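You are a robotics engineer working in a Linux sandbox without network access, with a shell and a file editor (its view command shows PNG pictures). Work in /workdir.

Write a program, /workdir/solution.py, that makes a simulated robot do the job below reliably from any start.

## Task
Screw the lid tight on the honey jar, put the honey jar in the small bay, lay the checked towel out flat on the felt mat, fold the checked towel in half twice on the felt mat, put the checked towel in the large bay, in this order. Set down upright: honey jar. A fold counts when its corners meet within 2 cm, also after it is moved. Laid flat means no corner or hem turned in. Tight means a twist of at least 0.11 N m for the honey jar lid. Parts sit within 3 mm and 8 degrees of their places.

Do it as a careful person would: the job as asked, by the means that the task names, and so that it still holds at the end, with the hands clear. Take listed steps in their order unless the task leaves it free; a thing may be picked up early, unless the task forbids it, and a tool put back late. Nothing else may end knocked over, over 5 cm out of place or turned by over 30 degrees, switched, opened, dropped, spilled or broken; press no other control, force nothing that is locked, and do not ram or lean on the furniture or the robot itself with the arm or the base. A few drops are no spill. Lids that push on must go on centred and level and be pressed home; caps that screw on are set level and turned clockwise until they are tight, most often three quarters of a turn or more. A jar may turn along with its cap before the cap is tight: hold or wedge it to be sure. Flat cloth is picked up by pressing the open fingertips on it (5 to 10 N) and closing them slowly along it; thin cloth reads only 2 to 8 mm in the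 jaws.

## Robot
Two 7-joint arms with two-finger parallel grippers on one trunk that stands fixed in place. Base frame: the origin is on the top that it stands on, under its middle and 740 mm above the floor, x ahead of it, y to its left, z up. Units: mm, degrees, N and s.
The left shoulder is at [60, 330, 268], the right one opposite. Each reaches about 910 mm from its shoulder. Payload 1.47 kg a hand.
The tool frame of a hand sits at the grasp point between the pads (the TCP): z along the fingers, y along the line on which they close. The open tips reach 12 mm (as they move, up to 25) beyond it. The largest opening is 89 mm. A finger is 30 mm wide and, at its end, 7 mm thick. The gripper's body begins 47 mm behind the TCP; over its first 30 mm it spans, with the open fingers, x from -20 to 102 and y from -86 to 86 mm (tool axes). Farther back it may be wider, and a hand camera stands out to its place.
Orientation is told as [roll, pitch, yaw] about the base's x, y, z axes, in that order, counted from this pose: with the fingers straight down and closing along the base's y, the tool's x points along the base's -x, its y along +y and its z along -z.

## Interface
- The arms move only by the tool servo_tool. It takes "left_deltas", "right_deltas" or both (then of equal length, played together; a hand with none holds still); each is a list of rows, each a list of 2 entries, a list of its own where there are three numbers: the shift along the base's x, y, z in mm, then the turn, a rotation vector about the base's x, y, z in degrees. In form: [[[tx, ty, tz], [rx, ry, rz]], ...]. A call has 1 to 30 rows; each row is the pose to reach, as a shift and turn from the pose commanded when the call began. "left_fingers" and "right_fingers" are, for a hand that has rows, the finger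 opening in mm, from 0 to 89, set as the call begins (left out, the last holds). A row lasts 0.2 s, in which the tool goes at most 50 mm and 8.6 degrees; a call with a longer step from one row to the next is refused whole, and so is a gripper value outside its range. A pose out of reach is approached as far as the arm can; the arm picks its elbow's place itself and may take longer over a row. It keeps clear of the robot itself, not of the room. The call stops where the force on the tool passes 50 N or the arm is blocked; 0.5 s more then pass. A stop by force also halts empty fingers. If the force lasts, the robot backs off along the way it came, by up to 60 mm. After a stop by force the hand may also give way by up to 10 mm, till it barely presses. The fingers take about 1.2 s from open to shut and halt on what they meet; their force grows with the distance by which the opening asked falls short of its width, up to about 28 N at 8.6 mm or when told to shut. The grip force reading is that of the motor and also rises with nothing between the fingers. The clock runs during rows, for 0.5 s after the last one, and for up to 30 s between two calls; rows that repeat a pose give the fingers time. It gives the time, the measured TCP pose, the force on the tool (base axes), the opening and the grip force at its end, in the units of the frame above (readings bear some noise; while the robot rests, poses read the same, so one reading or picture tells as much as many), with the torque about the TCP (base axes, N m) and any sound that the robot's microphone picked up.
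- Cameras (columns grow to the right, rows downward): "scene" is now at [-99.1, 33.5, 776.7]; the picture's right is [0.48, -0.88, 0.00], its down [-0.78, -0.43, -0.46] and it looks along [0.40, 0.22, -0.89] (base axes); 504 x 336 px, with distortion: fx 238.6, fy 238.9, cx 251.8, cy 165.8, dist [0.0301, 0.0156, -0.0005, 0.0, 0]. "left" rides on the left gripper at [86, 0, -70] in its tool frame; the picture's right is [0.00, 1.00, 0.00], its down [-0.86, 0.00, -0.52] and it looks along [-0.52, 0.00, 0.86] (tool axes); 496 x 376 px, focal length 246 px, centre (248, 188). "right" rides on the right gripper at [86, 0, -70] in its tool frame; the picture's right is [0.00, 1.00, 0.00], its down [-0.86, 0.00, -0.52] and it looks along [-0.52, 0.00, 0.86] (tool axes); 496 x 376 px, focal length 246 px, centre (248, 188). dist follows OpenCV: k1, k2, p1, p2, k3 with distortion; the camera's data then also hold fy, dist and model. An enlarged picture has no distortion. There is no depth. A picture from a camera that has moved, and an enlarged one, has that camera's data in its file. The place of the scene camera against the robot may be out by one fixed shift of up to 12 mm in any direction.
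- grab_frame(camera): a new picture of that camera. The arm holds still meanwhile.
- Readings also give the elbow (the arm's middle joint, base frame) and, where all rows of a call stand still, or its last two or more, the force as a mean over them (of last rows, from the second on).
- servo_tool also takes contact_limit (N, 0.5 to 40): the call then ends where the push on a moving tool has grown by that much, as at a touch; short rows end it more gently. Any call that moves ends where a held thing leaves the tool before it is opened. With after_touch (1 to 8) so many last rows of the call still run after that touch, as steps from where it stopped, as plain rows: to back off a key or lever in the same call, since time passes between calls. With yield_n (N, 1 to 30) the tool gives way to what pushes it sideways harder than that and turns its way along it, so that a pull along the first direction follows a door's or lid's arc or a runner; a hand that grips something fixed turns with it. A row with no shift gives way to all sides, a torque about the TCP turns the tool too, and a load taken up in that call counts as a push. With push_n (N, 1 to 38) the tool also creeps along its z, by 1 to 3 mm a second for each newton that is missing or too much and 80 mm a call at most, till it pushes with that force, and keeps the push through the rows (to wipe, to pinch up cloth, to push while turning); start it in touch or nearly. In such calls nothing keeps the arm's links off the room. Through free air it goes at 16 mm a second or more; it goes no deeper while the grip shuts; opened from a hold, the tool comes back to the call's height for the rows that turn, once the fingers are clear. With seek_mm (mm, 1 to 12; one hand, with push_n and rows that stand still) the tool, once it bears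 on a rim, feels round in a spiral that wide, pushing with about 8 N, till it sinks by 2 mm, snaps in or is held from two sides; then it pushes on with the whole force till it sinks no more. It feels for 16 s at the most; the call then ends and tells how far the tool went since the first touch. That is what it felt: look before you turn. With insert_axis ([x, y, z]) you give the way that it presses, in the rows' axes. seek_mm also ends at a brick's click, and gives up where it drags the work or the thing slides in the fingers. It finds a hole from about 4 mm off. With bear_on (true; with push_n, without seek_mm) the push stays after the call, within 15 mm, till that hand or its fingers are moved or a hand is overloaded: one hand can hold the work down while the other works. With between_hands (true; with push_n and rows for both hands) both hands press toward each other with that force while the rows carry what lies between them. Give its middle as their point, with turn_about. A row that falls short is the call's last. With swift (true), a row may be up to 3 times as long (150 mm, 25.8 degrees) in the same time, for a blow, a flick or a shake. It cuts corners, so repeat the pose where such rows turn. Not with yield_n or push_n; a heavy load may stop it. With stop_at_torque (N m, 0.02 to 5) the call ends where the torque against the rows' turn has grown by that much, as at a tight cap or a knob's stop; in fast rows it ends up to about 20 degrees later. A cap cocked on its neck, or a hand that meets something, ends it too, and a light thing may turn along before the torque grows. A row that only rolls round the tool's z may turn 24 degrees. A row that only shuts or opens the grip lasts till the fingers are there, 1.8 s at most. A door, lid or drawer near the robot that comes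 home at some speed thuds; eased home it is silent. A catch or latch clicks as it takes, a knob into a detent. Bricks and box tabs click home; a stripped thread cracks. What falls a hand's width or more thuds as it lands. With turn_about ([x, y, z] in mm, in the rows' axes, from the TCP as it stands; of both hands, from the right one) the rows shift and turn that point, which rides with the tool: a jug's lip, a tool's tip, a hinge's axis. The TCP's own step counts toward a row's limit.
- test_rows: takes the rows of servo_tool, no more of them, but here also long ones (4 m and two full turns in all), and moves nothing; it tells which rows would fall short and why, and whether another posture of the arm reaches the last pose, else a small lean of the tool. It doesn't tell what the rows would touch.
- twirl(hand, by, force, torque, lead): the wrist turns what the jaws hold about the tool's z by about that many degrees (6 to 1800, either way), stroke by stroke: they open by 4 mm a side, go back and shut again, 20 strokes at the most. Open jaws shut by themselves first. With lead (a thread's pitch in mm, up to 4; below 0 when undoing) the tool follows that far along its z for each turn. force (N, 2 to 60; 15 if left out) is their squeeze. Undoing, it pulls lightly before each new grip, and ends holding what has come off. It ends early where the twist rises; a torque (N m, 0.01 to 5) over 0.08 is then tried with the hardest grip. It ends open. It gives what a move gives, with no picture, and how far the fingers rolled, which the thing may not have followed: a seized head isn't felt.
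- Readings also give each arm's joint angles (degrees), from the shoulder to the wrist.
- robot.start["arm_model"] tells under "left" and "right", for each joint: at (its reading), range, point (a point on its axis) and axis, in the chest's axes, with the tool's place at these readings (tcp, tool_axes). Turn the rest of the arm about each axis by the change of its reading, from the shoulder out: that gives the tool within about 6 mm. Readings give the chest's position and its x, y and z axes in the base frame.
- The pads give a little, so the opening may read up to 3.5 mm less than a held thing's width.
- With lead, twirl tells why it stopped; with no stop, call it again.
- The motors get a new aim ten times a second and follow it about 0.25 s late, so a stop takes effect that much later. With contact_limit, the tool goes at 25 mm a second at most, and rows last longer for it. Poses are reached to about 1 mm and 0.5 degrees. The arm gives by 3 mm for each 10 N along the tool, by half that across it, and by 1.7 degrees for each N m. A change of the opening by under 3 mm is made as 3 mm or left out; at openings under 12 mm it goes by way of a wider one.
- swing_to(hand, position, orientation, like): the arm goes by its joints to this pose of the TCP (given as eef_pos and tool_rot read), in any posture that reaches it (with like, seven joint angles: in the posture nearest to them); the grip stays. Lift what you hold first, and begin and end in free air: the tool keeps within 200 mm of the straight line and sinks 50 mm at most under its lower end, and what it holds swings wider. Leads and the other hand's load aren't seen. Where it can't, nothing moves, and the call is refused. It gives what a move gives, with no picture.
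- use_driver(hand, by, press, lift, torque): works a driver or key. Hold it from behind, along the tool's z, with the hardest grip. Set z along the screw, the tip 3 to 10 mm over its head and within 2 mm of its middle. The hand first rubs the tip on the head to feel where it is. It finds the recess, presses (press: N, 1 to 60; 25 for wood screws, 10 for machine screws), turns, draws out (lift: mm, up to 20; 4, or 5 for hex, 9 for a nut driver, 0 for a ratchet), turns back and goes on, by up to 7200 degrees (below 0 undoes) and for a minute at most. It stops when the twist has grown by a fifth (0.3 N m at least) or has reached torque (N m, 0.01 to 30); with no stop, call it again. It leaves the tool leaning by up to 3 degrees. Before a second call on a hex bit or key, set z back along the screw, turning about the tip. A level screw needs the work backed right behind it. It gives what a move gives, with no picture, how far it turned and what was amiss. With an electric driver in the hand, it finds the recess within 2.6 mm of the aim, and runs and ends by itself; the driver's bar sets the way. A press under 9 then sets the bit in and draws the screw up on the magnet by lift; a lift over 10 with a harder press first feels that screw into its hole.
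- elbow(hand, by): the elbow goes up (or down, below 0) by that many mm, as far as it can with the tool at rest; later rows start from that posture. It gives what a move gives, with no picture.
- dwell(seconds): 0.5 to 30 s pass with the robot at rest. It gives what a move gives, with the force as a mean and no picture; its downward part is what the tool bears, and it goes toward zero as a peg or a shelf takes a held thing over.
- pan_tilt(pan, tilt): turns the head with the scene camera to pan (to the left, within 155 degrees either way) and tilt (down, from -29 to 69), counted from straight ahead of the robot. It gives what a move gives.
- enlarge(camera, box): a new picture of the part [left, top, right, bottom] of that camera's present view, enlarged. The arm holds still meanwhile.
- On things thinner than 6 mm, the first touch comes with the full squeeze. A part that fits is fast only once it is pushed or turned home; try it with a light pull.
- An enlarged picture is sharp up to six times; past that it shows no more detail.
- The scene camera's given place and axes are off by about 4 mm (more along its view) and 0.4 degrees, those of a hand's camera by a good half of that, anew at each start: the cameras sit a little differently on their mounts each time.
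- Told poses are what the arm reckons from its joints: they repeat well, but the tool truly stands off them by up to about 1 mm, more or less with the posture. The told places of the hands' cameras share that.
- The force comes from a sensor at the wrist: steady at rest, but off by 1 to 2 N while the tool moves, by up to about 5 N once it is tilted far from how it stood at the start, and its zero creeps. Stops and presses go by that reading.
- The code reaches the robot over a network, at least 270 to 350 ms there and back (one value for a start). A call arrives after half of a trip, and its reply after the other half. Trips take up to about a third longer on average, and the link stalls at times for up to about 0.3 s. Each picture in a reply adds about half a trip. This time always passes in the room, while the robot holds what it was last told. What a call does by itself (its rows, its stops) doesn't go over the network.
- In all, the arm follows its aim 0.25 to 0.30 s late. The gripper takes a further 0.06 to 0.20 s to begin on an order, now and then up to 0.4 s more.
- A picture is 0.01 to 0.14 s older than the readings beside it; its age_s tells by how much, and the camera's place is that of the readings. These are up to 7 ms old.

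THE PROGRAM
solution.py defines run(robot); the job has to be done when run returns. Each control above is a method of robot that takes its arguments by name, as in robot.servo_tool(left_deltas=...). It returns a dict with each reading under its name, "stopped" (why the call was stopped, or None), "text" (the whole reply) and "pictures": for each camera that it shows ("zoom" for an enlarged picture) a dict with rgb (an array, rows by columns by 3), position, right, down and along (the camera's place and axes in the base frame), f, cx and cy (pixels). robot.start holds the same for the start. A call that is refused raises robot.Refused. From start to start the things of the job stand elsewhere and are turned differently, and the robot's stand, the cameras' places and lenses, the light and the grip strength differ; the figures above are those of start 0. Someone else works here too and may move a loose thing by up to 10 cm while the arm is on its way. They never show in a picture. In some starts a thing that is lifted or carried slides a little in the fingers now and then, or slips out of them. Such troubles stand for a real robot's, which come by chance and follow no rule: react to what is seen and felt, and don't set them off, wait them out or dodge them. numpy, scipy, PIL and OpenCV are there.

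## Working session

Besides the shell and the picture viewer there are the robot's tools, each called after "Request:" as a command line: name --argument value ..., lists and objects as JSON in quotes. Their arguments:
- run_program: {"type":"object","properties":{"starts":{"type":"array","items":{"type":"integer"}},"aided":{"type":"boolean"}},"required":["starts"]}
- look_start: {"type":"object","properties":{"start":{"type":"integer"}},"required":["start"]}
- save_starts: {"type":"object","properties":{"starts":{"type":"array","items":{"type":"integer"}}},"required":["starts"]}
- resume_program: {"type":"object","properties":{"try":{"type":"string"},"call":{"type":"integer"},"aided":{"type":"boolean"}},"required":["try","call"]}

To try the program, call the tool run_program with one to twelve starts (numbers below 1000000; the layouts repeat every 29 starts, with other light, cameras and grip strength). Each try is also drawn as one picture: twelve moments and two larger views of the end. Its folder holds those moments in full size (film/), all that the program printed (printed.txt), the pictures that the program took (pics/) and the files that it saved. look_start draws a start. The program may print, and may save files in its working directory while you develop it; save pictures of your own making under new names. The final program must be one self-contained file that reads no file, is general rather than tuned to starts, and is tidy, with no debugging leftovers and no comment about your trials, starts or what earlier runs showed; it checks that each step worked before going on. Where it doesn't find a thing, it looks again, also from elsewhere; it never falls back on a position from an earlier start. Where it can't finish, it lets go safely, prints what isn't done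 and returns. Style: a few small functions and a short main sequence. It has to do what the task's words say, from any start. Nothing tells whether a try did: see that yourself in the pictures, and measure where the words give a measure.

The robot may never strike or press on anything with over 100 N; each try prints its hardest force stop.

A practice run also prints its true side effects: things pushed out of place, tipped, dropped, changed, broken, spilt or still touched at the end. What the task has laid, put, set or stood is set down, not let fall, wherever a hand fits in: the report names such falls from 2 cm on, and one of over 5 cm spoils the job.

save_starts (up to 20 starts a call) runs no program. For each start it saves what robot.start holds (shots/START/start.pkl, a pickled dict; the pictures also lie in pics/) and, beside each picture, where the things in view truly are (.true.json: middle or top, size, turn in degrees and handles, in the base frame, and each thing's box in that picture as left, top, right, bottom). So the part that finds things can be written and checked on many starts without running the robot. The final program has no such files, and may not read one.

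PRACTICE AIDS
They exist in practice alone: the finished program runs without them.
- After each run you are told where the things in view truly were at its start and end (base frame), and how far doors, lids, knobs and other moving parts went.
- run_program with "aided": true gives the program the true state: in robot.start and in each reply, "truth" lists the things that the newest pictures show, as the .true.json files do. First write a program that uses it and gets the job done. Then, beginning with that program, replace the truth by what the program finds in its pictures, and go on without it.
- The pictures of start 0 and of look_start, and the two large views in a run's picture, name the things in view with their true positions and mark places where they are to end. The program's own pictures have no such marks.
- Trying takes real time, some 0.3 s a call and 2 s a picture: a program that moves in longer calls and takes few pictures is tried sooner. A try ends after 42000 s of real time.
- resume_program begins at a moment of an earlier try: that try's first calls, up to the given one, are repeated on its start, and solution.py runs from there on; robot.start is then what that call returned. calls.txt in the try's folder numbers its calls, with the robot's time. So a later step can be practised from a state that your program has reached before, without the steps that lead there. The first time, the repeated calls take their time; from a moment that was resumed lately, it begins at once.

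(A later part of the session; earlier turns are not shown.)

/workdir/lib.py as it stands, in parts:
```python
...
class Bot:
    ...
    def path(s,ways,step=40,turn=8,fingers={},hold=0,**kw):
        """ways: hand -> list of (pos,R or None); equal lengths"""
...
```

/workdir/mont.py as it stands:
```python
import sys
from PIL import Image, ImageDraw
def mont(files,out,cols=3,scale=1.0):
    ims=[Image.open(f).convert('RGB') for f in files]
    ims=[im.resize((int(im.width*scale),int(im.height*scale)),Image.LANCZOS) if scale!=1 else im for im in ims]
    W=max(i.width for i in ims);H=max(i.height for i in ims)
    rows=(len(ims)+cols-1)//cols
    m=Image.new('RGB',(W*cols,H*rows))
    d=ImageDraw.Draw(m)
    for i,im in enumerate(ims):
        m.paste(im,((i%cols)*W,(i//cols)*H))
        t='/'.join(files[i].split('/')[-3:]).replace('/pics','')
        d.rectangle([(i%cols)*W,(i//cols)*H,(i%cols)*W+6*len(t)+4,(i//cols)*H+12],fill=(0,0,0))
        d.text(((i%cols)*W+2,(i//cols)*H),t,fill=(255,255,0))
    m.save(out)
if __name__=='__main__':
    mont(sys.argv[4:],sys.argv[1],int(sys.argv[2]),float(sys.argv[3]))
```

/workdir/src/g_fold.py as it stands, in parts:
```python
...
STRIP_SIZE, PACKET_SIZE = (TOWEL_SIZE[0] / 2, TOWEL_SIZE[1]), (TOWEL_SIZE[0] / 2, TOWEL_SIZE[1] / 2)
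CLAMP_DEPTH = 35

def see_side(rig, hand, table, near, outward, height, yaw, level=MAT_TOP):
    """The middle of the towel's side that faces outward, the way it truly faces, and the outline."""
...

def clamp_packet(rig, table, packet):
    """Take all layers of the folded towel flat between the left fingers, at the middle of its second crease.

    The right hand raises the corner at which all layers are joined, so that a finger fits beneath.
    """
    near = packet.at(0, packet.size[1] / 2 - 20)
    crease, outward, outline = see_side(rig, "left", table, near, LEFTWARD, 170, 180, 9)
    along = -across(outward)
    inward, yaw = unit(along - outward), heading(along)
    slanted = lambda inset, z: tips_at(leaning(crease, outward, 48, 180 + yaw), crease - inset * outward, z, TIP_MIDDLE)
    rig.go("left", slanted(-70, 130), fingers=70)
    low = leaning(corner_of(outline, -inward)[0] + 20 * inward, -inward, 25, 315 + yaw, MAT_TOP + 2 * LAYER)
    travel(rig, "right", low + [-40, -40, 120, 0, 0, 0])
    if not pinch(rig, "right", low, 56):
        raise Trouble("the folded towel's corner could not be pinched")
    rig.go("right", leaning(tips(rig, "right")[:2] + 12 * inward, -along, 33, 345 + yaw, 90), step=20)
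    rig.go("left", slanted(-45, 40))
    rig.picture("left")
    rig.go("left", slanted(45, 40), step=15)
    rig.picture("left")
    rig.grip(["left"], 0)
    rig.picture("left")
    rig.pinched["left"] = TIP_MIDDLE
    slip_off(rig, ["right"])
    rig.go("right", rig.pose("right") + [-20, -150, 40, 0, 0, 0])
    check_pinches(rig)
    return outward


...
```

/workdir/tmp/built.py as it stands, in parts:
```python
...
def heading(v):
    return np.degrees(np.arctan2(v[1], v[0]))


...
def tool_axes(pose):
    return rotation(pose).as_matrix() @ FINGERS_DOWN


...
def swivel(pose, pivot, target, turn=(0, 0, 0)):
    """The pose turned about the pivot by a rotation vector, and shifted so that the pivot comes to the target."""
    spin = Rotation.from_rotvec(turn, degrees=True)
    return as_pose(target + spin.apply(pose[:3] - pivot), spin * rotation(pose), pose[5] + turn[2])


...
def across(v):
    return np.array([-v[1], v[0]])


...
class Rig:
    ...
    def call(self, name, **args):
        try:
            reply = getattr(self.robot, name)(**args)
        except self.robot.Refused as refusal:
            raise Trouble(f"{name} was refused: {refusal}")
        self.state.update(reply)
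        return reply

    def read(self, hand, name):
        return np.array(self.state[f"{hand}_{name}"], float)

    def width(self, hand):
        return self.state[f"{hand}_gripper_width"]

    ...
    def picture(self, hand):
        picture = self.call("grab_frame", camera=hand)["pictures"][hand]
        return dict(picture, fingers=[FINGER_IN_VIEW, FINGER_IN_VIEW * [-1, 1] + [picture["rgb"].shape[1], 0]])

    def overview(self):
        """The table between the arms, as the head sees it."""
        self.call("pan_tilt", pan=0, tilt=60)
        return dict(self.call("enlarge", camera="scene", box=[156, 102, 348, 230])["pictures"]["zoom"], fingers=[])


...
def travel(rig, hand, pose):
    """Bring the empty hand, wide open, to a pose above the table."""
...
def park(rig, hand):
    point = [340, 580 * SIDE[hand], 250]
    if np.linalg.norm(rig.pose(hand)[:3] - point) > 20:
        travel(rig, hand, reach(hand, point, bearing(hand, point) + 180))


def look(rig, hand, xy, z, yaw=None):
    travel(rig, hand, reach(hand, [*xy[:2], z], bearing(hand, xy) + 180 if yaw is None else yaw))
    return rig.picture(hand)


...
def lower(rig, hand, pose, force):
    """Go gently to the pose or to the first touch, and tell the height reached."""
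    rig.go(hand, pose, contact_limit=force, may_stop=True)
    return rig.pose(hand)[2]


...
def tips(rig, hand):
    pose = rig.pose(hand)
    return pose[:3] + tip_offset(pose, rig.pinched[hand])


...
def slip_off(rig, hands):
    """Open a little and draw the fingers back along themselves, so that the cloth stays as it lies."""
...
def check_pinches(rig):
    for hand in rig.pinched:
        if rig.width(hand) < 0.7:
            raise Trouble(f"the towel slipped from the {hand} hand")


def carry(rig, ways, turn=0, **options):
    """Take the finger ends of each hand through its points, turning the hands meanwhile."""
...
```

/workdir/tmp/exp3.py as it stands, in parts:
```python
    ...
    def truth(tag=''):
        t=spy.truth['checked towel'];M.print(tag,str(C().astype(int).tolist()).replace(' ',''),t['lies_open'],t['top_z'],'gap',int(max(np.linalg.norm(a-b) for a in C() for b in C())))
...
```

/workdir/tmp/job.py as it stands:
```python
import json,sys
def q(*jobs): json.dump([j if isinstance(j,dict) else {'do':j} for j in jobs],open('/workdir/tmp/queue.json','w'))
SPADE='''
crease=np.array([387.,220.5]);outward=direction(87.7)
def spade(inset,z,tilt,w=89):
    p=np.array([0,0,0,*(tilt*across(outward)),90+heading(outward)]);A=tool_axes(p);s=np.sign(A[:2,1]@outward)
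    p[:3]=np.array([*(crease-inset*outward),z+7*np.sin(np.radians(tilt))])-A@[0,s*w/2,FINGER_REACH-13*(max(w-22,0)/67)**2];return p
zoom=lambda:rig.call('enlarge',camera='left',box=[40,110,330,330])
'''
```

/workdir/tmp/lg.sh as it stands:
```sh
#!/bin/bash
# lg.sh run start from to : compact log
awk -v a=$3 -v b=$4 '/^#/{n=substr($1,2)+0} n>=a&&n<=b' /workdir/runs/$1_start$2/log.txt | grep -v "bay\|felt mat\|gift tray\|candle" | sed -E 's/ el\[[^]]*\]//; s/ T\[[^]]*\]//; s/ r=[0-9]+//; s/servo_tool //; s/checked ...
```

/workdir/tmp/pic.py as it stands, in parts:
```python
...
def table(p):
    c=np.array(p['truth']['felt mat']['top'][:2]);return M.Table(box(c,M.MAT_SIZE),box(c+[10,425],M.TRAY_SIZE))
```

View /workdir/tmp/m.png

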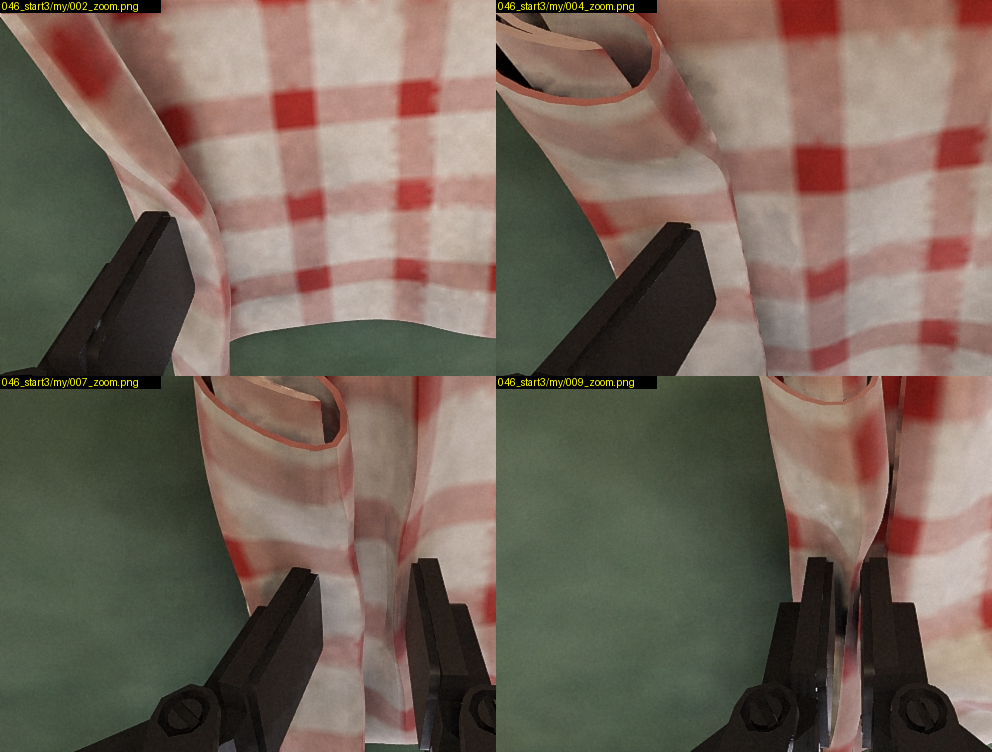

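```bash
cd /workdir && cp -r src tmp/src_045 && python - <<'E'
s=open('src/g_fold.py').read()
i=s.index('def clamp_packet')
s=s[:i]+'''def ploughing(crease, outward, inset, z, opening=OPEN):
    """The slightly tilted pose in which the outer finger ends this far in from the crease, at this height."""
    pose = np.array([0, 0, 0, *(12 * across(outward)), 90 + heading(outward)])
    axes = tool_axes(pose)
    finger = [0, np.sign(axes[:2, 1] @ outward) * opening / 2, FINGER_REACH - 13 * (max(opening - 22, 0) / 67) ** 2]
    return pose + np.append([*(crease - inset * outward), z + 1.5] - axes @ finger, [0, 0, 0])


def clamp_packet(rig, table, packet):
    """Take all layers of the folded towel flat between the left fingers, at the middle of its second crease.

    The outer finger pushes the crease, lifts it until that end stands up, and dives down beside it.
    """
    crease, outward, _ = see_side(rig, "left", table, packet.at(0, packet.size[1] / 2 - 20), LEFTWARD, 170, 180, 9)
    at = lambda *place: ploughing(crease, outward, *place)
    rig.go("left", at(-12, MAT_TOP + 25))
    floor = MAT_TOP + lower(rig, "left", at(-12, MAT_TOP - 4), 2) - at(-12, MAT_TOP)[2]
    print("floor", floor)
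    rig.go("left", at(12, floor + 0.5), step=6)
    rig.go("left", *[at(*p) for p in VARIANT.get("lift", [(22, 20), (38, 35), (60, 48)])], step=8)
    rig.picture("left")
    rig.go("left", *[at(*p) for p in VARIANT.get("dive", [(66, 30), (62, 18)])], step=8)
    rig.picture("left")
    inset, z = VARIANT.get("clamp", (60, 18))
    for opening in (55, 25, 0):
        rig.go("left", at(inset, z, opening), fingers=opening, step=5, rest=2)
    rig.picture("left")
    print("clamp", rig.width("left"))
    rig.pinched["left"] = TIP_MIDDLE
    check_pinches(rig)
    return outward


def stow_towel(rig, table, packet):
    """Lay the folded towel in the large bay."""
    outward = clamp_packet(rig, table, packet)
    length, start = PACKET_SIZE[1] - CLAMP_DEPTH, tips(rig, "left")[:2]
    carry(rig, {"left": [[*(start - 10 * outward), 90], [*(start - 80 * outward), length], [*(start - 100 * outward), length + 70]]}, step=25)
    rig.overview()
    way = table.tray.axes[0]
    end, yaw = table.tray.at(LARGE_BAY + PACKET_SIZE[1] / 2 - CLAMP_DEPTH + 15, 0), 270 + heading(way)
    carry(rig, {"left": [[*table.tray.at(60, -160), length + 70], [*table.tray.at(0, 0), length + 70]]}, yaw - rig.pose("left")[5], step=30)
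    rig.call("elbow", hand="left", by=200)
    carry(rig, {"left": [[*(end - (length + 15) * way), length + 60]]}, step=20, rest=4)
    rig.picture("left")
    carry(rig, {"left": [[*(end - (length + 15) * way), length + 20], [*(end - 0.65 * length * way), 0.72 * length], [*(end - 40 * way), 50]]}, step=20)
    rig.go("left", swivel(rig.pose("left"), tips(rig, "left"), [*end, TRAY_FLOOR + 15], [*(25 * across(way)), 0]), step=12, turn=6)
    slip_off(rig, ["left"])
    look(rig, "left", table.tray.at(LARGE_BAY + 60, 0), 260, 180)
'''
s=s.replace('CLAMP_DEPTH = 35','CLAMP_DEPTH = 30')
open('src/g_fold.py','w').write(s)
import sys;sys.path.insert(0,'tmp')
from job import *
q('''stow_towel(rig,table,box([385,105],[170,235]));truth('end')''')
E
```

```text
(no output)
```

Request:
resume_program --try "043_start3" --call 202 --aided true

```text
start 3: the program ran to its end; ended at 435 s after 13 calls; force stops 0; side effects: gift towel is still touched; picture: runs/047_start3/film.png
truly, at the start (base frame, mm): honey jar middle [442.0, -174.0, 31.0], turned -157.0 degrees; honey jar lid middle [188.0, -174.0, 6.0], turned -61.0 degrees; small bay top [477.0, 585.0, 6.0], turned 90.0 degrees; checked towel middle [339.0, 221.0, 26.0], its own corners [[237.0, 115.0, 5.0], [281.0, 251.0, 4.0], [437.0, 284.0, 4.0], [399.0, 149.0, 22.0]], 25% lying open; felt mat top [315.0, 160.0, 3.0], turned 90.0 degrees; large bay top [280.0, 585.0, 6.0], turned 90.0 degrees; gift tray middle [325.0, 585.0, 20.0], turned -90.0 degrees
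truly, at the end (base frame, mm): honey jar middle [479.0, 583.0, 37.0], turned -129.0 degrees; honey jar lid middle [479.0, 583.0, 64.0], turned 54.0 degrees; small bay top [477.0, 585.0, 6.0], turned 90.0 degrees; checked towel middle [382.0, 101.0, 10.0], its own corners [[445.0, 0.0, 4.0], [454.0, -8.0, 7.0], [452.0, -14.0, 5.0], [447.0, -12.0, 4.0]], 22% lying open; felt mat top [315.0, 160.0, 3.0], turned 90.0 degrees; large bay top [280.0, 585.0, 6.0], turned 90.0 degrees; gift tray middle [325.0, 585.0, 20.0], turned -90.0 degrees
23:13:59

side [array([304.8, 224.2]), array([467.1, 217.9])]
floor 3.0992323501709436
clamp 0.0
TROUBLE the towel slipped from the left hand ['go', '<module>', 'stow_towel', 'clamp_packet', 'check_pinches']
23:16:53
```

```bash
cd /workdir && python mont.py tmp/m.png 3 1.0 runs/047_start3/my/*.png; tmp/lg.sh 047 3 1 60; grep -o 'el\[[^]]*\]' runs/047_start3/log.txt | tr '\n' ' '
```

```text
#1 t=415.4 travel<look left=89  l [385. 203. 169.7] [ 0 0 180] F[-0.1 1. 0.7] w=88.7/0.0 j7=21  * honey jar [479,583,37] yaw=-129 tilt=0  * honey jar lid [479,583,64] yaw=54 tilt=0  * [[445,0,4],[454,-8,7],[453,-14,5],[447,-12,4]] open=0.26 top=29 
#2 t=415.4 grab_frame look<see_side camera=left >>> side [array([304.8,224.2]),array([467.1,217.9])] 
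#3 t=417.6 clamp_packet<stow_towel   l [384.4 192.8 50.5] [ 12 0 178] F[-0.7 1.4 0. ] w=88.7/0.0 j7=-5 
#4 t=419.9 lower<clamp_packet contact_limit=2  l [385.6 193.3 25.1] [ 12 0 178] F[-1.3 0.6 1.5] w=88.7/0.0 j7=-11 >>> floor 3.0992323501709436 
#5 t=421.8 clamp_packet<stow_towel   l [383.3 167.9 25.1] [ 12 0 178] F[-0.6 0.3 0.5] w=88.7/0.1 j7=-8  * [[445,0,4],[454,-9,7],[453,-14,5],[447,-12,4]] open=0.25 top=29 
#6 t=424.7 clamp_packet<stow_towel   l [382.4 121.2 69.9] [ 12 0 178] F[-0.7 0.8 -0.1] w=88.7/0.0 j7=7  * [[445,-1,4],[454,-9,7],[453,-14,5],[447,-12,4]] open=0.22 top=57 
#7 t=424.7 grab_frame clamp_packet<stow_towel camera=left 
#8 t=427.1 clamp_packet<stow_towel   l [381.8 119.4 40.8] [ 12 0 178] F[-0.9 0.2 1.6] w=89.3/0.5 j7=2  * [[445,-1,4],[454,-9,7],[453,-14,5],[447,-12,4]] open=0.23 top=41 
#9 t=427.1 grab_frame clamp_packet<stow_towel camera=left 
#10 t=429.9 clamp_packet<stow_towel left=55  l [383.2 139.1 46. ] [ 12 0 178] F[-0.6 0. 1.2] w=54.9/0.0 j7=0  * [[445,0,4],[454,-8,7],[452,-13,5],[447,-12,4]] open=0.22 top=41 
#11 t=432.0 clamp_packet<stow_towel left=25  l [383.3 155.5 46.5] [ 12 0 178] F[-0.8 -0.1 1.8] w=24.5/0.1 j7=0 
#12 t=433.9 clamp_packet<stow_towel left=0  l [383.1 166.7 42.7] [ 12 0 178] F[-1.1 0.1 1.1] w=0.0/17.4 j7=-4  * [[445,0,4],[454,-8,7],[452,-14,5],[447,-12,4]] open=0.22 top=41 
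#13 t=433.9 grab_frame clamp_packet<stow_towel camera=left >>> clamp 0.0 >>> TROUBLE the towel slipped from the left hand ['go','<module>','stow_towel','clamp_packet','check_pinches'] 
el[ 16 346 562] el[ 99 317 563] el[124 303 557] el[126 297 556] el[ 99 307 562] el[122 292 557] el[114 300 559] el[110 305 560] el[111 307 560] 
```

View /workdir/tmp/m.png

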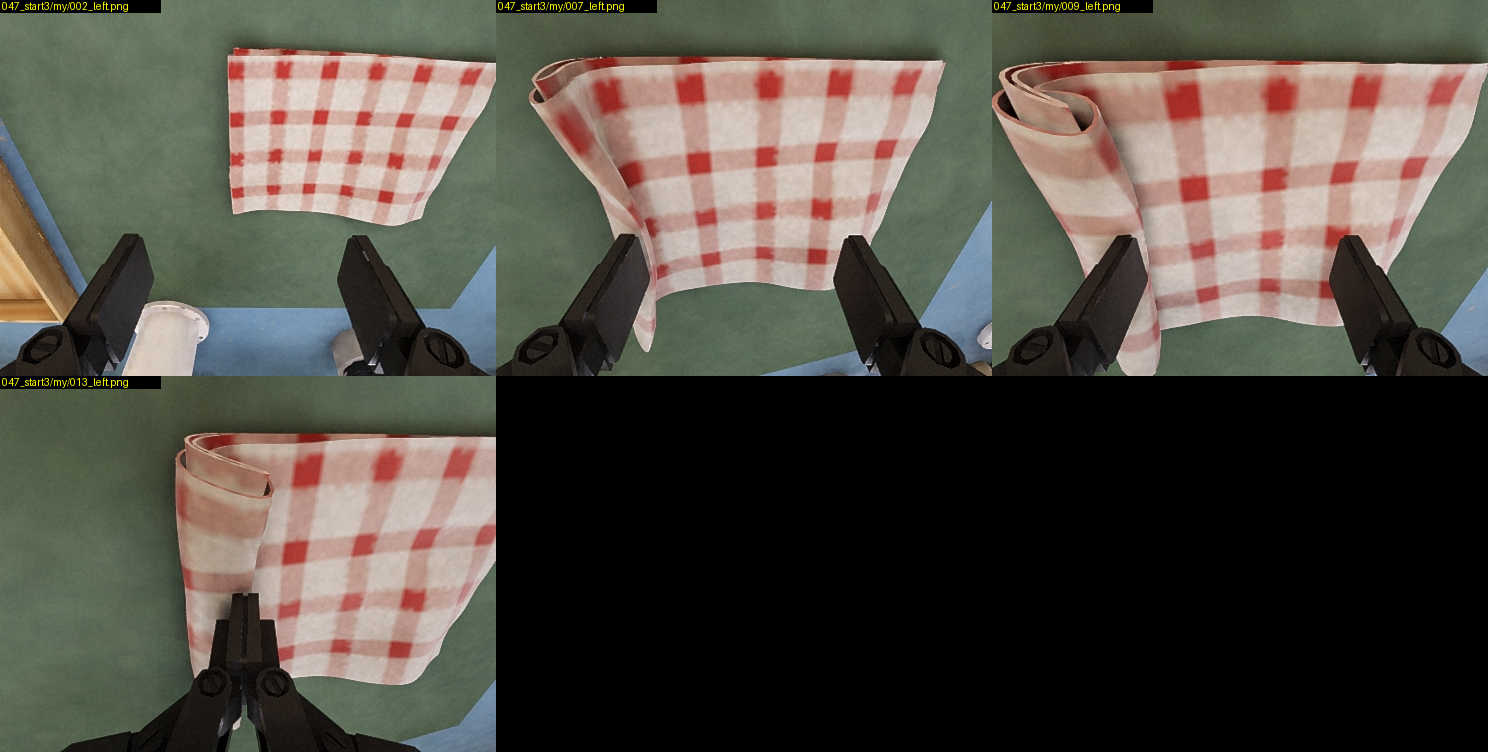

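```bash
cd /workdir && python - <<'E'
import sys;sys.path.insert(0,'tmp')
from job import *
q(SPADE+'''
S=lambda s,*a:spade(*a)+[s,0,0,0,0,0]
rig.go('left',S(-30,30,20,40),step=10);rig.picture('left');truth()
rig.go('left',S(30,42,13,40),step=12);rig.picture('left');truth()
rig.go('left',S(-25,54,10,40),S(0,60,10,40),step=12);rig.picture('left');truth()
for w in (55,25): rig.go('left',spade(60,12,40,w),fingers=w,step=6,rest=1)
rig.picture('left')
rig.go('left',spade(60,12,40,4),fingers=0,step=6,rest=3);rig.picture('left');truth('closed');print(rig.width('left'))
''')
E
```

```text
(no output)
```

Request:
resume_program --try "044_start3" --call 208 --aided true

```text
start 3: the program ran to its end; ended at 439 s after 11 calls; force stops 0; side effects: gift towel is still touched; picture: runs/048_start3/film.png
truly, at the start (base frame, mm): honey jar middle [442.0, -174.0, 31.0], turned -157.0 degrees; honey jar lid middle [188.0, -174.0, 6.0], turned -61.0 degrees; small bay top [477.0, 585.0, 6.0], turned 90.0 degrees; checked towel middle [339.0, 221.0, 26.0], its own corners [[237.0, 115.0, 5.0], [281.0, 251.0, 4.0], [437.0, 284.0, 4.0], [399.0, 149.0, 22.0]], 25% lying open; felt mat top [315.0, 160.0, 3.0], turned 90.0 degrees; large bay top [280.0, 585.0, 6.0], turned 90.0 degrees; gift tray middle [325.0, 585.0, 20.0], turned -90.0 degrees
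truly, at the end (base frame, mm): honey jar middle [479.0, 583.0, 37.0], turned -129.0 degrees; honey jar lid middle [479.0, 583.0, 64.0], turned 54.0 degrees; small bay top [477.0, 585.0, 6.0], turned 90.0 degrees; checked towel middle [389.0, 95.0, 11.0], its own corners [[445.0, -6.0, 4.0], [452.0, -21.0, 7.0], [451.0, -24.0, 5.0], [445.0, -20.0, 4.0]], 23% lying open; felt mat top [315.0, 160.0, 3.0], turned 90.0 degrees; gift tray middle [325.0, 585.0, 20.0], turned -90.0 degrees
23:19:41

 [[445,0,4],[454,-8,7],[453,-13,5],[447,-12,4]] 0.24 38.0 gap 15
 [[443,-4,4],[450,-16,7],[449,-20,5],[444,-17,4]] 0.21 88.0 gap 17
 [[445,-6,4],[452,-19,7],[451,-22,5],[446,-19,4]] 0.23 57.0 gap 17
closed [[445,-6,4],[452,-21,7],[451,-24,5],[445,-20,4]] 0.23 46.0 gap 19
3.7
23:21:45
```

```bash
cd /workdir && python mont.py tmp/m.png 3 1.0 runs/048_start3/my/*.png
```

```text
(no output)
```

View /workdir/tmp/m.png

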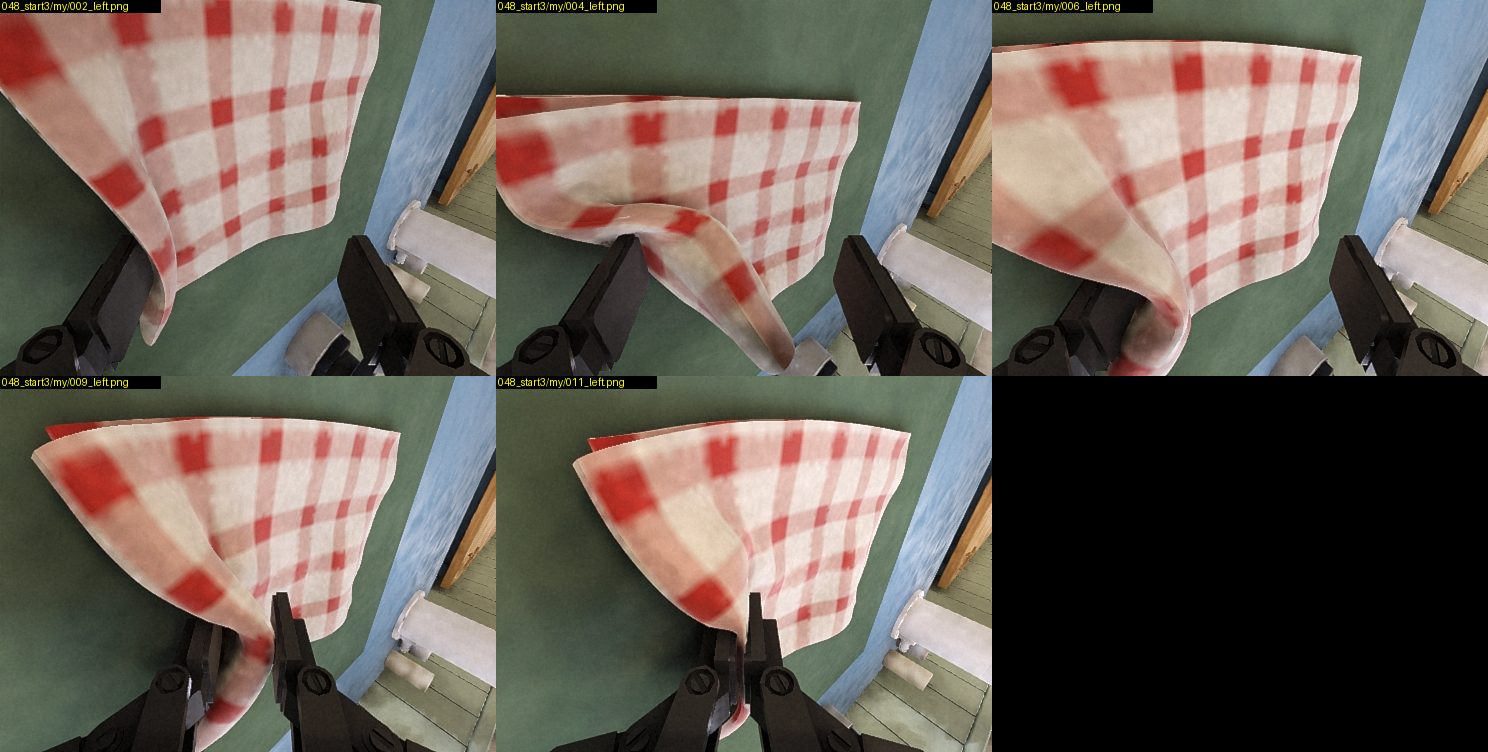

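```bash
cd /workdir && cat >> tmp/job.py <<'E'
PROP=SPADE+'''
along=-across(outward)
def prop(inset,z,side=-60,w=70,lean=22):
    p=np.array([0,0,0,*(10*across(outward)+lean*across(-along)),360+heading(along)]);A=tool_axes(p);s=np.sign(A[:2,1]@outward)
    p[:3]=np.array([*(crease-inset*outward+side*along),z+1.2])-A@[-15*np.sign(A[2,0]),s*w/2,FINGER_REACH-13*(max(w-22,0)/67)**2];return p
'''
E
python - <<'E'
import sys;sys.path.insert(0,'/workdir/tmp')
from job import *
q(PROP+'''
rig.go('left',spade(-60,110,45,60),fingers=60)
travel(rig,'right',prop(-12,3)+[-30,-60,110,0,0,0])
rig.go('right',prop(-12,25),fingers=70)
fl=3+lower(rig,'right',prop(-12,-1),2)-prop(-12,3)[2];print('floor',fl)
rig.go('right',prop(12,fl+.5),step=6)
rig.go('right',prop(20,22),prop(28,35),step=8);rig.picture('right')
rig.go('left',spade(-30,12,45,60));rig.picture('left');truth()
rig.go('left',spade(42,8,45,60),step=10);rig.picture('left');rig.picture('right');truth()
rig.go('left',spade(42,10,45,25),fingers=25,step=6,rest=1)
rig.go('left',spade(42,10,45,4),fingers=0,step=6,rest=3);rig.picture('left');rig.picture('right');truth('closed');print(rig.width('left'))
''')
E
```

```text
(no output)
```

Request:
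resume_program --try "043_start3" --call 202 --aided true

```text
start 3: the program ran to its end; ended at 440 s after 16 calls; force stops 0; side effects: gift towel is still touched; picture: runs/049_start3/film.png
truly, at the start (base frame, mm): honey jar middle [442.0, -174.0, 31.0], turned -157.0 degrees; honey jar lid middle [188.0, -174.0, 6.0], turned -61.0 degrees; small bay top [477.0, 585.0, 6.0], turned 90.0 degrees; checked towel middle [339.0, 221.0, 26.0], its own corners [[237.0, 115.0, 5.0], [281.0, 251.0, 4.0], [437.0, 284.0, 4.0], [399.0, 149.0, 22.0]], 25% lying open; felt mat top [315.0, 160.0, 3.0], turned 90.0 degrees; large bay top [280.0, 585.0, 6.0], turned 90.0 degrees; gift tray middle [325.0, 585.0, 20.0], turned -90.0 degrees
truly, at the end (base frame, mm): honey jar middle [479.0, 583.0, 37.0], turned -129.0 degrees; honey jar lid middle [479.0, 583.0, 64.0], turned 54.0 degrees; small bay top [477.0, 585.0, 6.0], turned 90.0 degrees; checked towel middle [381.0, 93.0, 10.0], its own corners [[445.0, -8.0, 4.0], [453.0, -17.0, 7.0], [450.0, -24.0, 5.0], [445.0, -21.0, 4.0]], 24% lying open; felt mat top [315.0, 160.0, 3.0], turned 90.0 degrees; gift tray middle [325.0, 585.0, 20.0], turned -90.0 degrees
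23:24:47

floor 2.815214188230687
 [[445,0,4],[454,-9,7],[453,-14,5],[447,-12,4]] 0.25 40.0 gap 16
 [[445,-8,4],[452,-19,7],[450,-24,5],[445,-21,4]] 0.23 35.0 gap 16
closed [[445,-8,4],[453,-17,7],[450,-24,5],[445,-21,4]] 0.24 33.0 gap 16
4.0
23:27:53
```

```bash
cd /workdir && python mont.py tmp/m.png 3 1.0 runs/049_start3/my/*.png; tmp/lg.sh 049 3 1 60
```

```text
#1 t=416.3 <module><run left=60  l [389.3 274. 150.2] [ 45 0 178] F[-2.8 0.2 -2.4] w=60.1/0.0 j7=-41  * honey jar [479,583,37] yaw=-129 tilt=0  * honey jar lid [479,583,64] yaw=54 tilt=0  * [[445,0,4],[454,-8,7],[453,-14,5],[447,-12,4]] open=0.26 top=29 
#2 t=419.9 swing_to travel<<module>   r [301.3 144. 141.9] [-11 -22 0] F[ 0.3 -0.6 0. ] w=88.7/0.0 j7=-92 
#3 t=422.2 <module><run right=70  r [333.3 203.6 55.3] [-10 -22 0] F[ 0.3 -0.5 -0.2] w=70.1/0.1 j7=-92 
#4 t=424.3 lower<<module> contact_limit=2  r [332.5 203.1 31.8] [-10 -22 0] F[-0.1 -0.6 0.8] w=70.1/0.1 j7=-91 >>> floor 2.815214188230687 
#5 t=426.8 <module><run   r [331.3 180.3 31.9] [-10 -22 0] F[ 0.3 -0.2 -0.1] w=70.1/0.3 j7=-90  * [[445,0,4],[454,-8,7],[453,-14,5],[447,-12,4]] open=0.25 top=29 
#6 t=428.7 <module><run   r [331.2 163.5 63.6] [-11 -22 0] F[-0.2 -0.4 -0.1] w=70.1/0.0 j7=-91  * [[445,0,4],[454,-9,7],[453,-14,5],[447,-12,4]] open=0.25 top=40 
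#7 t=428.7 grab_frame <module><run camera=right 
#8 t=430.7 <module><run   l [387.9 244.7 52.2] [ 45 0 178] F[-2.9 0.4 -2.2] w=60.1/0.0 j7=-62 
#9 t=430.7 grab_frame <module><run camera=left >>> [[445,0,4],[454,-9,7],[453,-14,5],[447,-12,4]] 0.25 40.0 gap 16 
#10 t=433.7 <module><run   l [384.7 170.8 48.7] [ 45 0 177] F[-2.5 0.6 -2.1] w=60.1/0.6 j7=-59  * [[445,-8,4],[452,-19,7],[450,-24,5],[445,-21,4]] open=0.23 top=35 
#11 t=433.7 grab_frame <module><run camera=left 
#12 t=433.7 grab_frame <module><run camera=right >>> [[445,-8,4],[452,-19,7],[450,-24,5],[445,-21,4]] 0.23 35.0 gap 16 
#13 t=436.6 <module><run left=25  l [385.7 186.9 41.4] [ 45 0 178] F[-2.7 0.1 -2.4] w=25.1/0.0 j7=-61  * [[445,-8,4],[452,-19,7],[450,-24,5],[445,-21,4]] open=0.23 top=36 
#14 t=438.5 <module><run left=0  l [385.9 194.4 33.3] [ 45 0 178] F[-2.8 0.4 -2.2] w=4.0/21.7 j7=-63  * [[445,-8,4],[453,-17,7],[450,-24,5],[445,-21,4]] open=0.24 top=33 
#15 t=438.5 grab_frame <module><run camera=left 
#16 t=438.5 grab_frame <module><run camera=right >>> closed [[445,-8,4],[453,-17,7],[450,-24,5],[445,-21,4]] 0.24 33.0 gap 16 >>> 4.0 
```

View /workdir/tmp/m.png

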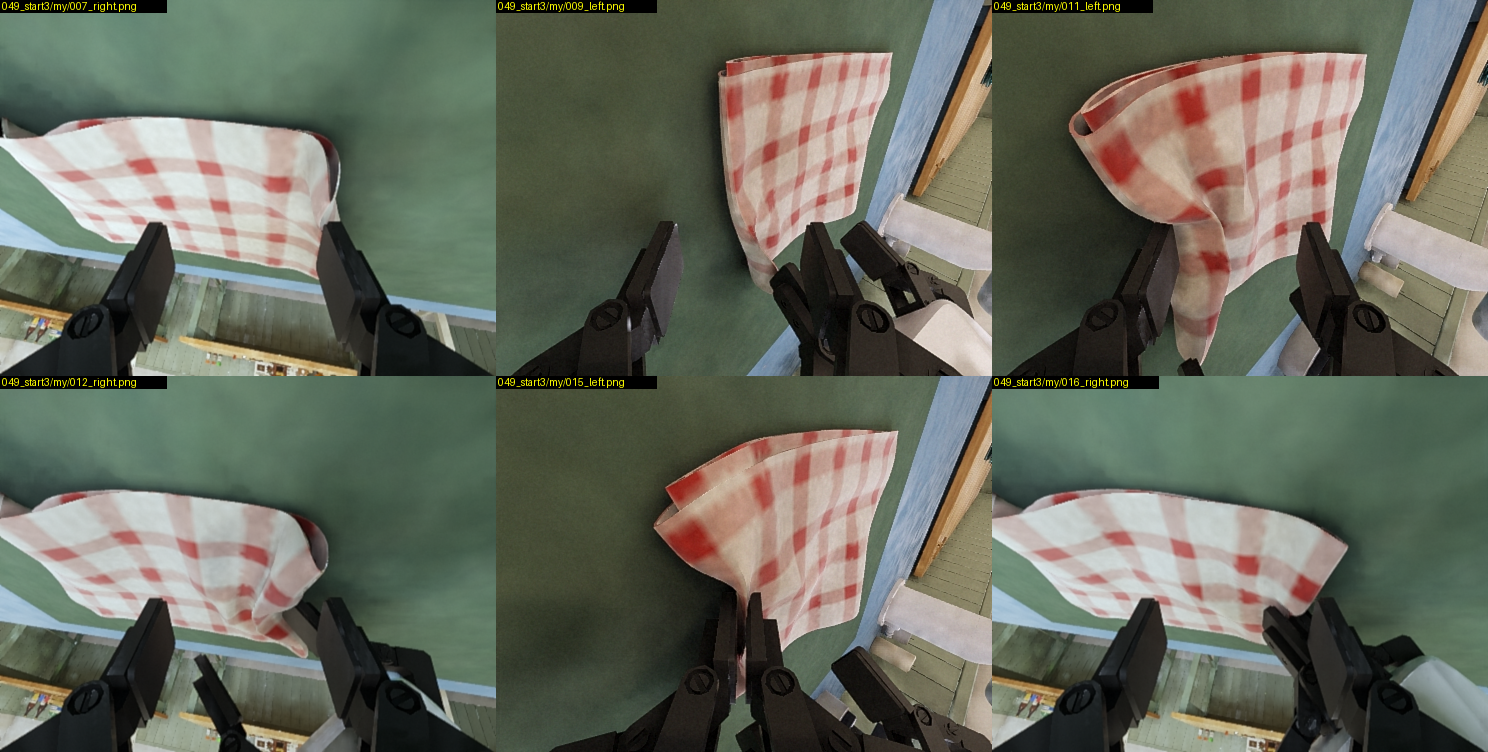

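```bash
cd /workdir && python - <<'E'
s=open('src/g_fold.py').read()
s=s.replace('''def stow_towel(rig, table, packet):
    """Lay the folded towel in the large bay."""
    outward = clamp_packet(rig, table, packet)
''','''def stow_towel(rig, table, outward):
    """Lay the folded towel in the large bay."""
''')
open('src/g_fold.py','w').write(s)
import sys;sys.path.insert(0,'/workdir/tmp')
from job import *
q(PROP+'''
rig.go('right',rig.pose('right')+[-30,0,40,0,0,0],rig.pose('right')+[-40,-200,110,0,0,0]);park(rig,'right')
rig.pinched['left']=TIP_MIDDLE
stow_towel(rig,table,outward);truth('end')
''')
E
```

```text
(no output)
```

Request:
resume_program --try "049_start3" --call 218 --aided true

```text
start 3: the program ran to its end; ended at 467 s after 11 calls; force stops 0; side effects: gift towel is still touched; picture: runs/050_start3/film.png
truly, at the start (base frame, mm): honey jar middle [442.0, -174.0, 31.0], turned -157.0 degrees; honey jar lid middle [188.0, -174.0, 6.0], turned -61.0 degrees; small bay top [477.0, 585.0, 6.0], turned 90.0 degrees; checked towel middle [339.0, 221.0, 26.0], its own corners [[237.0, 115.0, 5.0], [281.0, 251.0, 4.0], [437.0, 284.0, 4.0], [399.0, 149.0, 22.0]], 25% lying open; felt mat top [315.0, 160.0, 3.0], turned 90.0 degrees; large bay top [280.0, 585.0, 6.0], turned 90.0 degrees; gift tray middle [325.0, 585.0, 20.0], turned -90.0 degrees
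truly, at the end (base frame, mm): honey jar middle [479.0, 583.0, 37.0], turned -129.0 degrees; honey jar lid middle [479.0, 583.0, 64.0], turned 54.0 degrees; small bay top [477.0, 585.0, 6.0], turned 90.0 degrees; checked towel middle [168.0, 582.0, 136.0], its own corners [[157.0, 628.0, 17.0], [183.0, 662.0, 45.0], [172.0, 655.0, 21.0], [163.0, 651.0, 22.0]], 6% lying open; felt mat top [315.0, 160.0, 3.0], turned 90.0 degrees; large bay top [280.0, 585.0, 6.0], turned 90.0 degrees; gift tray middle [325.0, 585.0, 20.0], turned -90.0 degrees
23:32:41

TROUBLE stopped in row 3 (left hand): the arm was blocked (forearm on something outside); the commanded pose is now the measured one ['go', '<module>', 'stow_towel', 'carry', 'move']
23:38:25
```

```bash
cd /workdir && python mont.py tmp/m.png 3 1.0 runs/050_start3/my/*.png; tmp/lg.sh 050 3 1 60; grep -o 'el\[[^]]*\]' runs/050_start3/log.txt | tr '\n' ' '
```

```text
#1 t=443.1 <module><run   r [291.1 -36. 173.6] [-11 -22 0] F[ 0.4 -0.2 -0.2] w=70.1/0.1 j7=-92  * honey jar [479,583,37] yaw=-129 tilt=0  * honey jar lid [479,583,64] yaw=54 tilt=0  * [[445,-8,4],[453,-17,7],[450,-24,5],[445,-21,4]] open=0.24 top=33 
#2 t=446.4 swing_to travel<park   r [ 339.4 -579.9 250.3] [ 0 0 138] F[ 0.5 -0.3 -0.1] w=70.1/0.0 j7=0 
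#3 t=448.7 travel<park right=89  r [ 339.7 -579.4 250.1] [ 0 0 138] F[ 0.7 -0.3 -0.2] w=88.7/0.1 j7=0 
#4 t=452.9 carry<stow_towel   l [381. 76.7 290.5] [ 0 0 178] F[-0.1 1.3 0.1] w=3.7/21.6 j7=37  * [[438,65,52],[457,36,79],[456,49,54],[453,57,55]] open=0.07 top=285 
#5 t=454.3 pan_tilt overview<stow_towel pan=0 tilt=60  * [[437,80,50],[460,57,76],[457,64,53],[454,72,54]] open=0.06 top=284 
#6 t=454.3 enlarge overview<stow_towel camera=scene box=[156,102,348,230]  * [[437,83,50],[457,54,75],[455,63,53],[454,71,54]] open=0.06 top=284 
#7 t=459.3 carry<stow_towel   l [324.8 585.8 291.6] [ 0 0 -90] F[0.4 1. 0.7] w=3.7/22.1 j7=64  * [[310,635,50],[318,666,78],[314,659,54],[306,652,56]] open=0.06 top=285 
#8 t=460.9 elbow stow_towel<<module> by=200  l [325. 585.2 290.6] [ 0 0 -90] F[0. 1. 0.4] w=3.7/21.9 j7=54  ! left hand out of reach,approached as far as the arm can: row 1  * [[316,632,48],[340,666,77],[328,659,53],[320,654,54]] open=0.06 top=284 
#9 t=464.3 carry<stow_towel   l [168.6 584.2 280.2] [ 0 0 -90] F[0.1 0.9 0.3] w=3.7/22.0 j7=44  ! the left forearm leant on something,up to 30 N  * [[156,629,37],[177,664,66],[170,657,42],[161,653,43]] open=0.06 top=274 
#10 t=464.3 grab_frame stow_towel<<module> camera=left  * [[166,629,37],[201,659,66],[187,655,42],[174,652,43]] open=0.06 top=274 
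#11 t=466.4 carry<stow_towel   l [168.7 584.7 259.8] [ 0 -1 -90] F[-0.2 1.2 0.2] w=3.7/21.9 j7=44  ! the left forearm leant on something,up to 49 N  ! hardest press of base,trunk or arm so far: 49 N  ! stopped in row 3 (left hand): the arm was blocked (forearm on something outside)  * [[159,629,17],[188,661,45],[177,655,21],[168,651,22]] open=0.06 top=253 >>> TROUBLE stopped in row 3 (left hand): the arm was blocked (forearm on something outside) 
el[  66 -354  565] el[  24 -301  562] el[  24 -301  562] el[ 54 350 565] el[-47 376 542] el[-15 328 556] el[-110  263  503] el[-110  264  504] 
```

View /workdir/tmp/m.png

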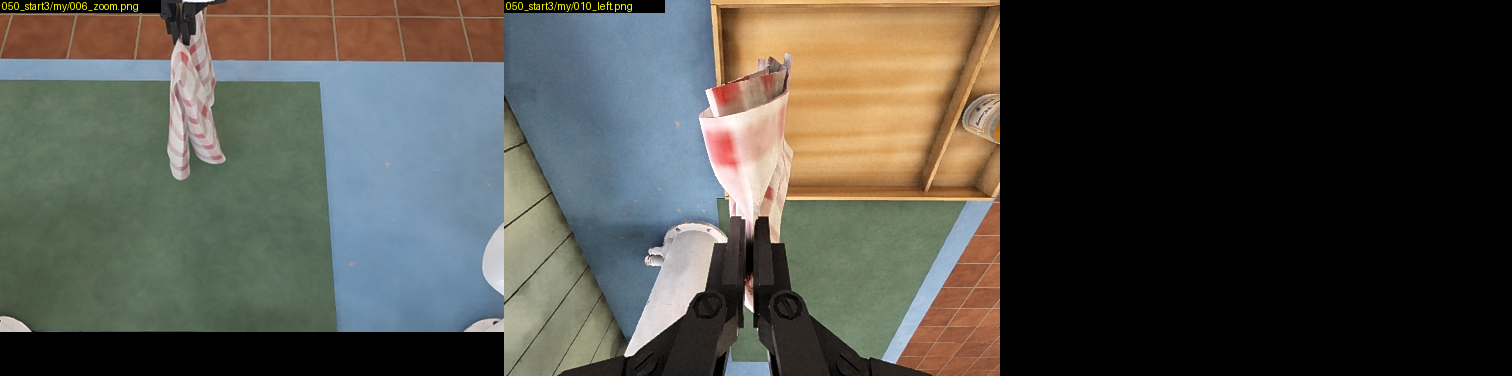

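```bash
cd /workdir && for r in 037 038 039 040 041; do echo == $r; cut -c1-170 runs/${r}_start3/printed.txt; done
```

```text
== 037
15:10:51
{'kind': 'stow', 'w': 50, 'thick': 7}
side [array([489.2, -49.2]), array([322.9, -78.9])]
[406.2 -64.7] [ 0.2 -1. ] 190.10858834424528
[ 0.4 -2.4 -1.4 -0.2 -0.1  0.2]
 [[455,169,10],[468,158,5],[469,168,7],[464,167,12]] 0.26 23.0 w 38.8 36.0
 [[455,169,10],[468,158,5],[469,168,7],[463,168,12]] 0.26 29.0 w 29.4 36.0
 [[455,171,10],[468,160,5],[469,170,6],[463,170,11]] 0.25 31.0 w 20.5 36.0
closed [[456,173,10],[468,162,5],[469,172,7],[464,172,11]] 0.25 30.0 w 12.1 36.0
hang [[472,181,83],[451,168,59],[375,154,4],[387,162,4]] 0.09 292.0 w 12.1 36.0
over [[145,649,86],[142,641,65],[266,450,1],[163,538,7]] 0.14 297.0 w 12.1 36.0
laid [[194,670,8],[185,657,10],[285,440,52],[175,541,12]] 0.27 55.0 w 12.1 36.0
end [[194,670,7],[184,657,10],[285,441,54],[175,541,12]] 0.28 58.0 w 88.7 36.0
spread 250
15:15:25
== 038
15:52:06
{'kind': 'stow', 'w': 80, 'thick': 7, 'n': 5, 'L': 190}
side [array([489.1, -49. ]), array([322.7, -78.9])]
[406.1 -64.8] [ 0.2 -1. ] 190.1826061292212
[ 0.5 -1.2 -1.8 -0.3  0.1  0. ]
 [[455,169,10],[468,158,5],[469,168,7],[463,167,12]] 0.26 26.0 w 66.0 36.0
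 [[455,169,10],[468,158,5],[469,168,7],[463,168,12]] 0.25 36.0 w 51.1 36.0
 [[456,176,10],[468,165,5],[469,175,7],[464,175,12]] 0.25 37.0 w 36.3 36.0
 [[454,183,10],[468,173,6],[468,183,7],[462,182,13]] 0.24 37.0 w 20.1 36.0
closed [[451,180,11],[468,173,6],[467,180,8],[459,179,13]] 0.23 41.0 w 7.8 36.0
hang [[465,222,76],[437,167,31],[458,210,64],[463,220,74]] 0.07 270.0 w 7.1 36.0
over [[131,654,79],[168,632,35],[147,652,67],[137,646,76]] 0.07 275.0 w 6.8 36.0
laid [[210,650,13],[201,628,13],[212,666,7],[212,654,14]] 0.23 53.0 w 6.8 36.0
end [[210,650,13],[201,628,13],[212,666,7],[211,655,13]] 0.24 51.0 w 88.7 36.0
spread 40
16:00:24
== 039
16:01:29
{'kind': 'stow', 'w': 50, 'thick': 7, 'side': -80, 'rot': -45, 'L': 260}
side [array([489.3, -50.4]), array([322.6, -77.7])]
[327.1 -77.8] [-0.6 -0.8] 144.32979690846753
[ 8.3  2.4 36.3 -1.4  1.3  3.6]
 [[456,169,10],[468,158,5],[469,168,7],[464,167,12]] 0.26 22.0 w 40.0 35.6
 [[456,169,10],[468,158,5],[469,168,7],[464,167,12]] 0.26 22.0 w 30.1 35.3
 [[456,169,10],[468,158,5],[469,168,7],[464,167,12]] 0.26 22.0 w 20.1 35.6
closed [[456,169,10],[468,158,5],[469,168,7],[464,167,12]] 0.26 22.0 w 0.0 35.6
TROUBLE the towel slipped from the left hand ['go', 'to_bay', 'carry', 'check_pinches']
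16:02:37
== 040
17:50:44
{'kind': 'D', 'w': 56, 'thick': 6}
[-0.1 -1.4 -2.  -0.6  0.3 -0.1]
closed [[454,167,12],[468,158,6],[469,168,7],[462,164,16]] 0.25 25.0 w 4.0 88.7
hang [[443,66,64],[477,39,60],[451,49,47],[444,73,58]] 0.09 307.0 w 4.0 88.7
over [[203,683,63],[230,719,54],[222,690,44],[193,689,57]] 0.09 305.0 w 3.7 88.7
laid [[179,657,7],[285,681,19],[236,697,7],[190,669,9]] 0.23 47.0 w 3.7 88.7
end [[179,657,7],[285,681,19],[236,697,7],[190,669,10]] 0.26 42.0 w 88.7 88.7
spread 109
17:57:19
== 041
17:58:17
{'kind': 'E', 'lean': 25, 'w': 56, 'in': 20, 'up': 70, 'fwd': 25, 'yaw': 235}
corner pinched [[453,165,10],[468,157,6],[467,165,7],[461,164,12]] 0.25 39.0 w 88.7 3.7
corner up [[452,161,10],[469,152,6],[468,160,7],[460,159,12]] 0.22 106.0 w 88.7 3.7
18:01:13
```

```bash
cd /workdir && python - <<'E'
import sys;sys.path.insert(0,'/workdir/tmp')
from job import *
q(PROP+'''
P=lambda i,z:prop(i,z,-40,70,24);S=lambda *a:spade(*a)+[18,0,0,0,0,0]
rig.go('left',S(-60,110,48,70),fingers=70)
travel(rig,'right',P(-12,3)+[-30,-60,110,0,0,0])
rig.go('right',P(-12,25),fingers=70)
fl=3+lower(rig,'right',P(-12,-1),2)-P(-12,3)[2];print('floor',fl)
rig.go('right',P(12,fl+.5),step=6)
rig.go('right',P(22,22),P(36,36),P(50,48),step=8);rig.picture('right')
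rig.go('left',S(-30,12,48,70));rig.picture('left');truth()
rig.go('left',S(0,5,48,70),S(36,5,48,70),step=10);rig.picture('left');truth()
rig.go('right',P(36,36),P(18,24),P(-15,22),step=8);rig.picture('left');rig.picture('right');truth()
rig.go('left',S(36,10,48,30),fingers=30,step=6,rest=1)
rig.go('left',S(36,11,48,4),fingers=0,step=6,rest=3);rig.picture('left');truth('closed');print(rig.width('left'))
rig.go('right',rig.pose('right')+[-30,0,50,0,0,0],rig.pose('right')+[-40,-250,130,0,0,0])
rig.pinched['left']=TIP_MIDDLE;start=tips(rig,'left')[:2]
carry(rig, {"left": [[*(start - 20 * outward), 90], [*(start - 80 * outward), 190], [*(start - 100 * outward), 260]]}, step=25,rest=3);rig.overview();truth('hang')
''')
E
```

```text
(no output)
```

Request:
resume_program --try "043_start3" --call 202 --aided true

```text
start 3: the program ran to its end; ended at 453 s after 21 calls; force stops 0; side effects: gift towel is still touched; picture: runs/051_start3/film.png
truly, at the start (base frame, mm): honey jar middle [442.0, -174.0, 31.0], turned -157.0 degrees; honey jar lid middle [188.0, -174.0, 6.0], turned -61.0 degrees; small bay top [477.0, 585.0, 6.0], turned 90.0 degrees; checked towel middle [339.0, 221.0, 26.0], its own corners [[237.0, 115.0, 5.0], [281.0, 251.0, 4.0], [437.0, 284.0, 4.0], [399.0, 149.0, 22.0]], 25% lying open; felt mat top [315.0, 160.0, 3.0], turned 90.0 degrees; large bay top [280.0, 585.0, 6.0], turned 90.0 degrees; gift tray middle [325.0, 585.0, 20.0], turned -90.0 degrees
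truly, at the end (base frame, mm): honey jar middle [479.0, 583.0, 37.0], turned -129.0 degrees; honey jar lid middle [479.0, 583.0, 64.0], turned 54.0 degrees; small bay top [477.0, 585.0, 6.0], turned 90.0 degrees; checked towel middle [386.0, 82.0, 148.0], its own corners [[464.0, 83.0, 50.0], [455.0, 76.0, 44.0], [449.0, 76.0, 33.0], [448.0, 85.0, 35.0]], 6% lying open; felt mat top [315.0, 160.0, 3.0], turned 90.0 degrees; large bay top [280.0, 585.0, 6.0], turned 90.0 degrees
23:42:10

floor 3.0056740577372523
 [[445,0,4],[454,-8,7],[453,-14,5],[447,-12,4]] 0.26 29.0 gap 16
 [[444,-6,4],[451,-17,7],[450,-22,5],[444,-20,4]] 0.24 32.0 gap 17
 [[444,-6,4],[451,-17,7],[450,-22,5],[444,-20,4]] 0.24 32.0 gap 17
closed [[443,-9,4],[450,-20,7],[449,-25,5],[443,-23,4]] 0.24 32.0 gap 17
3.7
hang [[464,95,50],[454,90,44],[448,90,33],[448,98,35]] 0.05 272.0 gap 23
23:47:27
```

```bash
cd /workdir && python mont.py tmp/m.png 4 0.9 runs/051_start3/my/*.png; grep '!' runs/051_start3/log.txt
```

```text
(no output)
```

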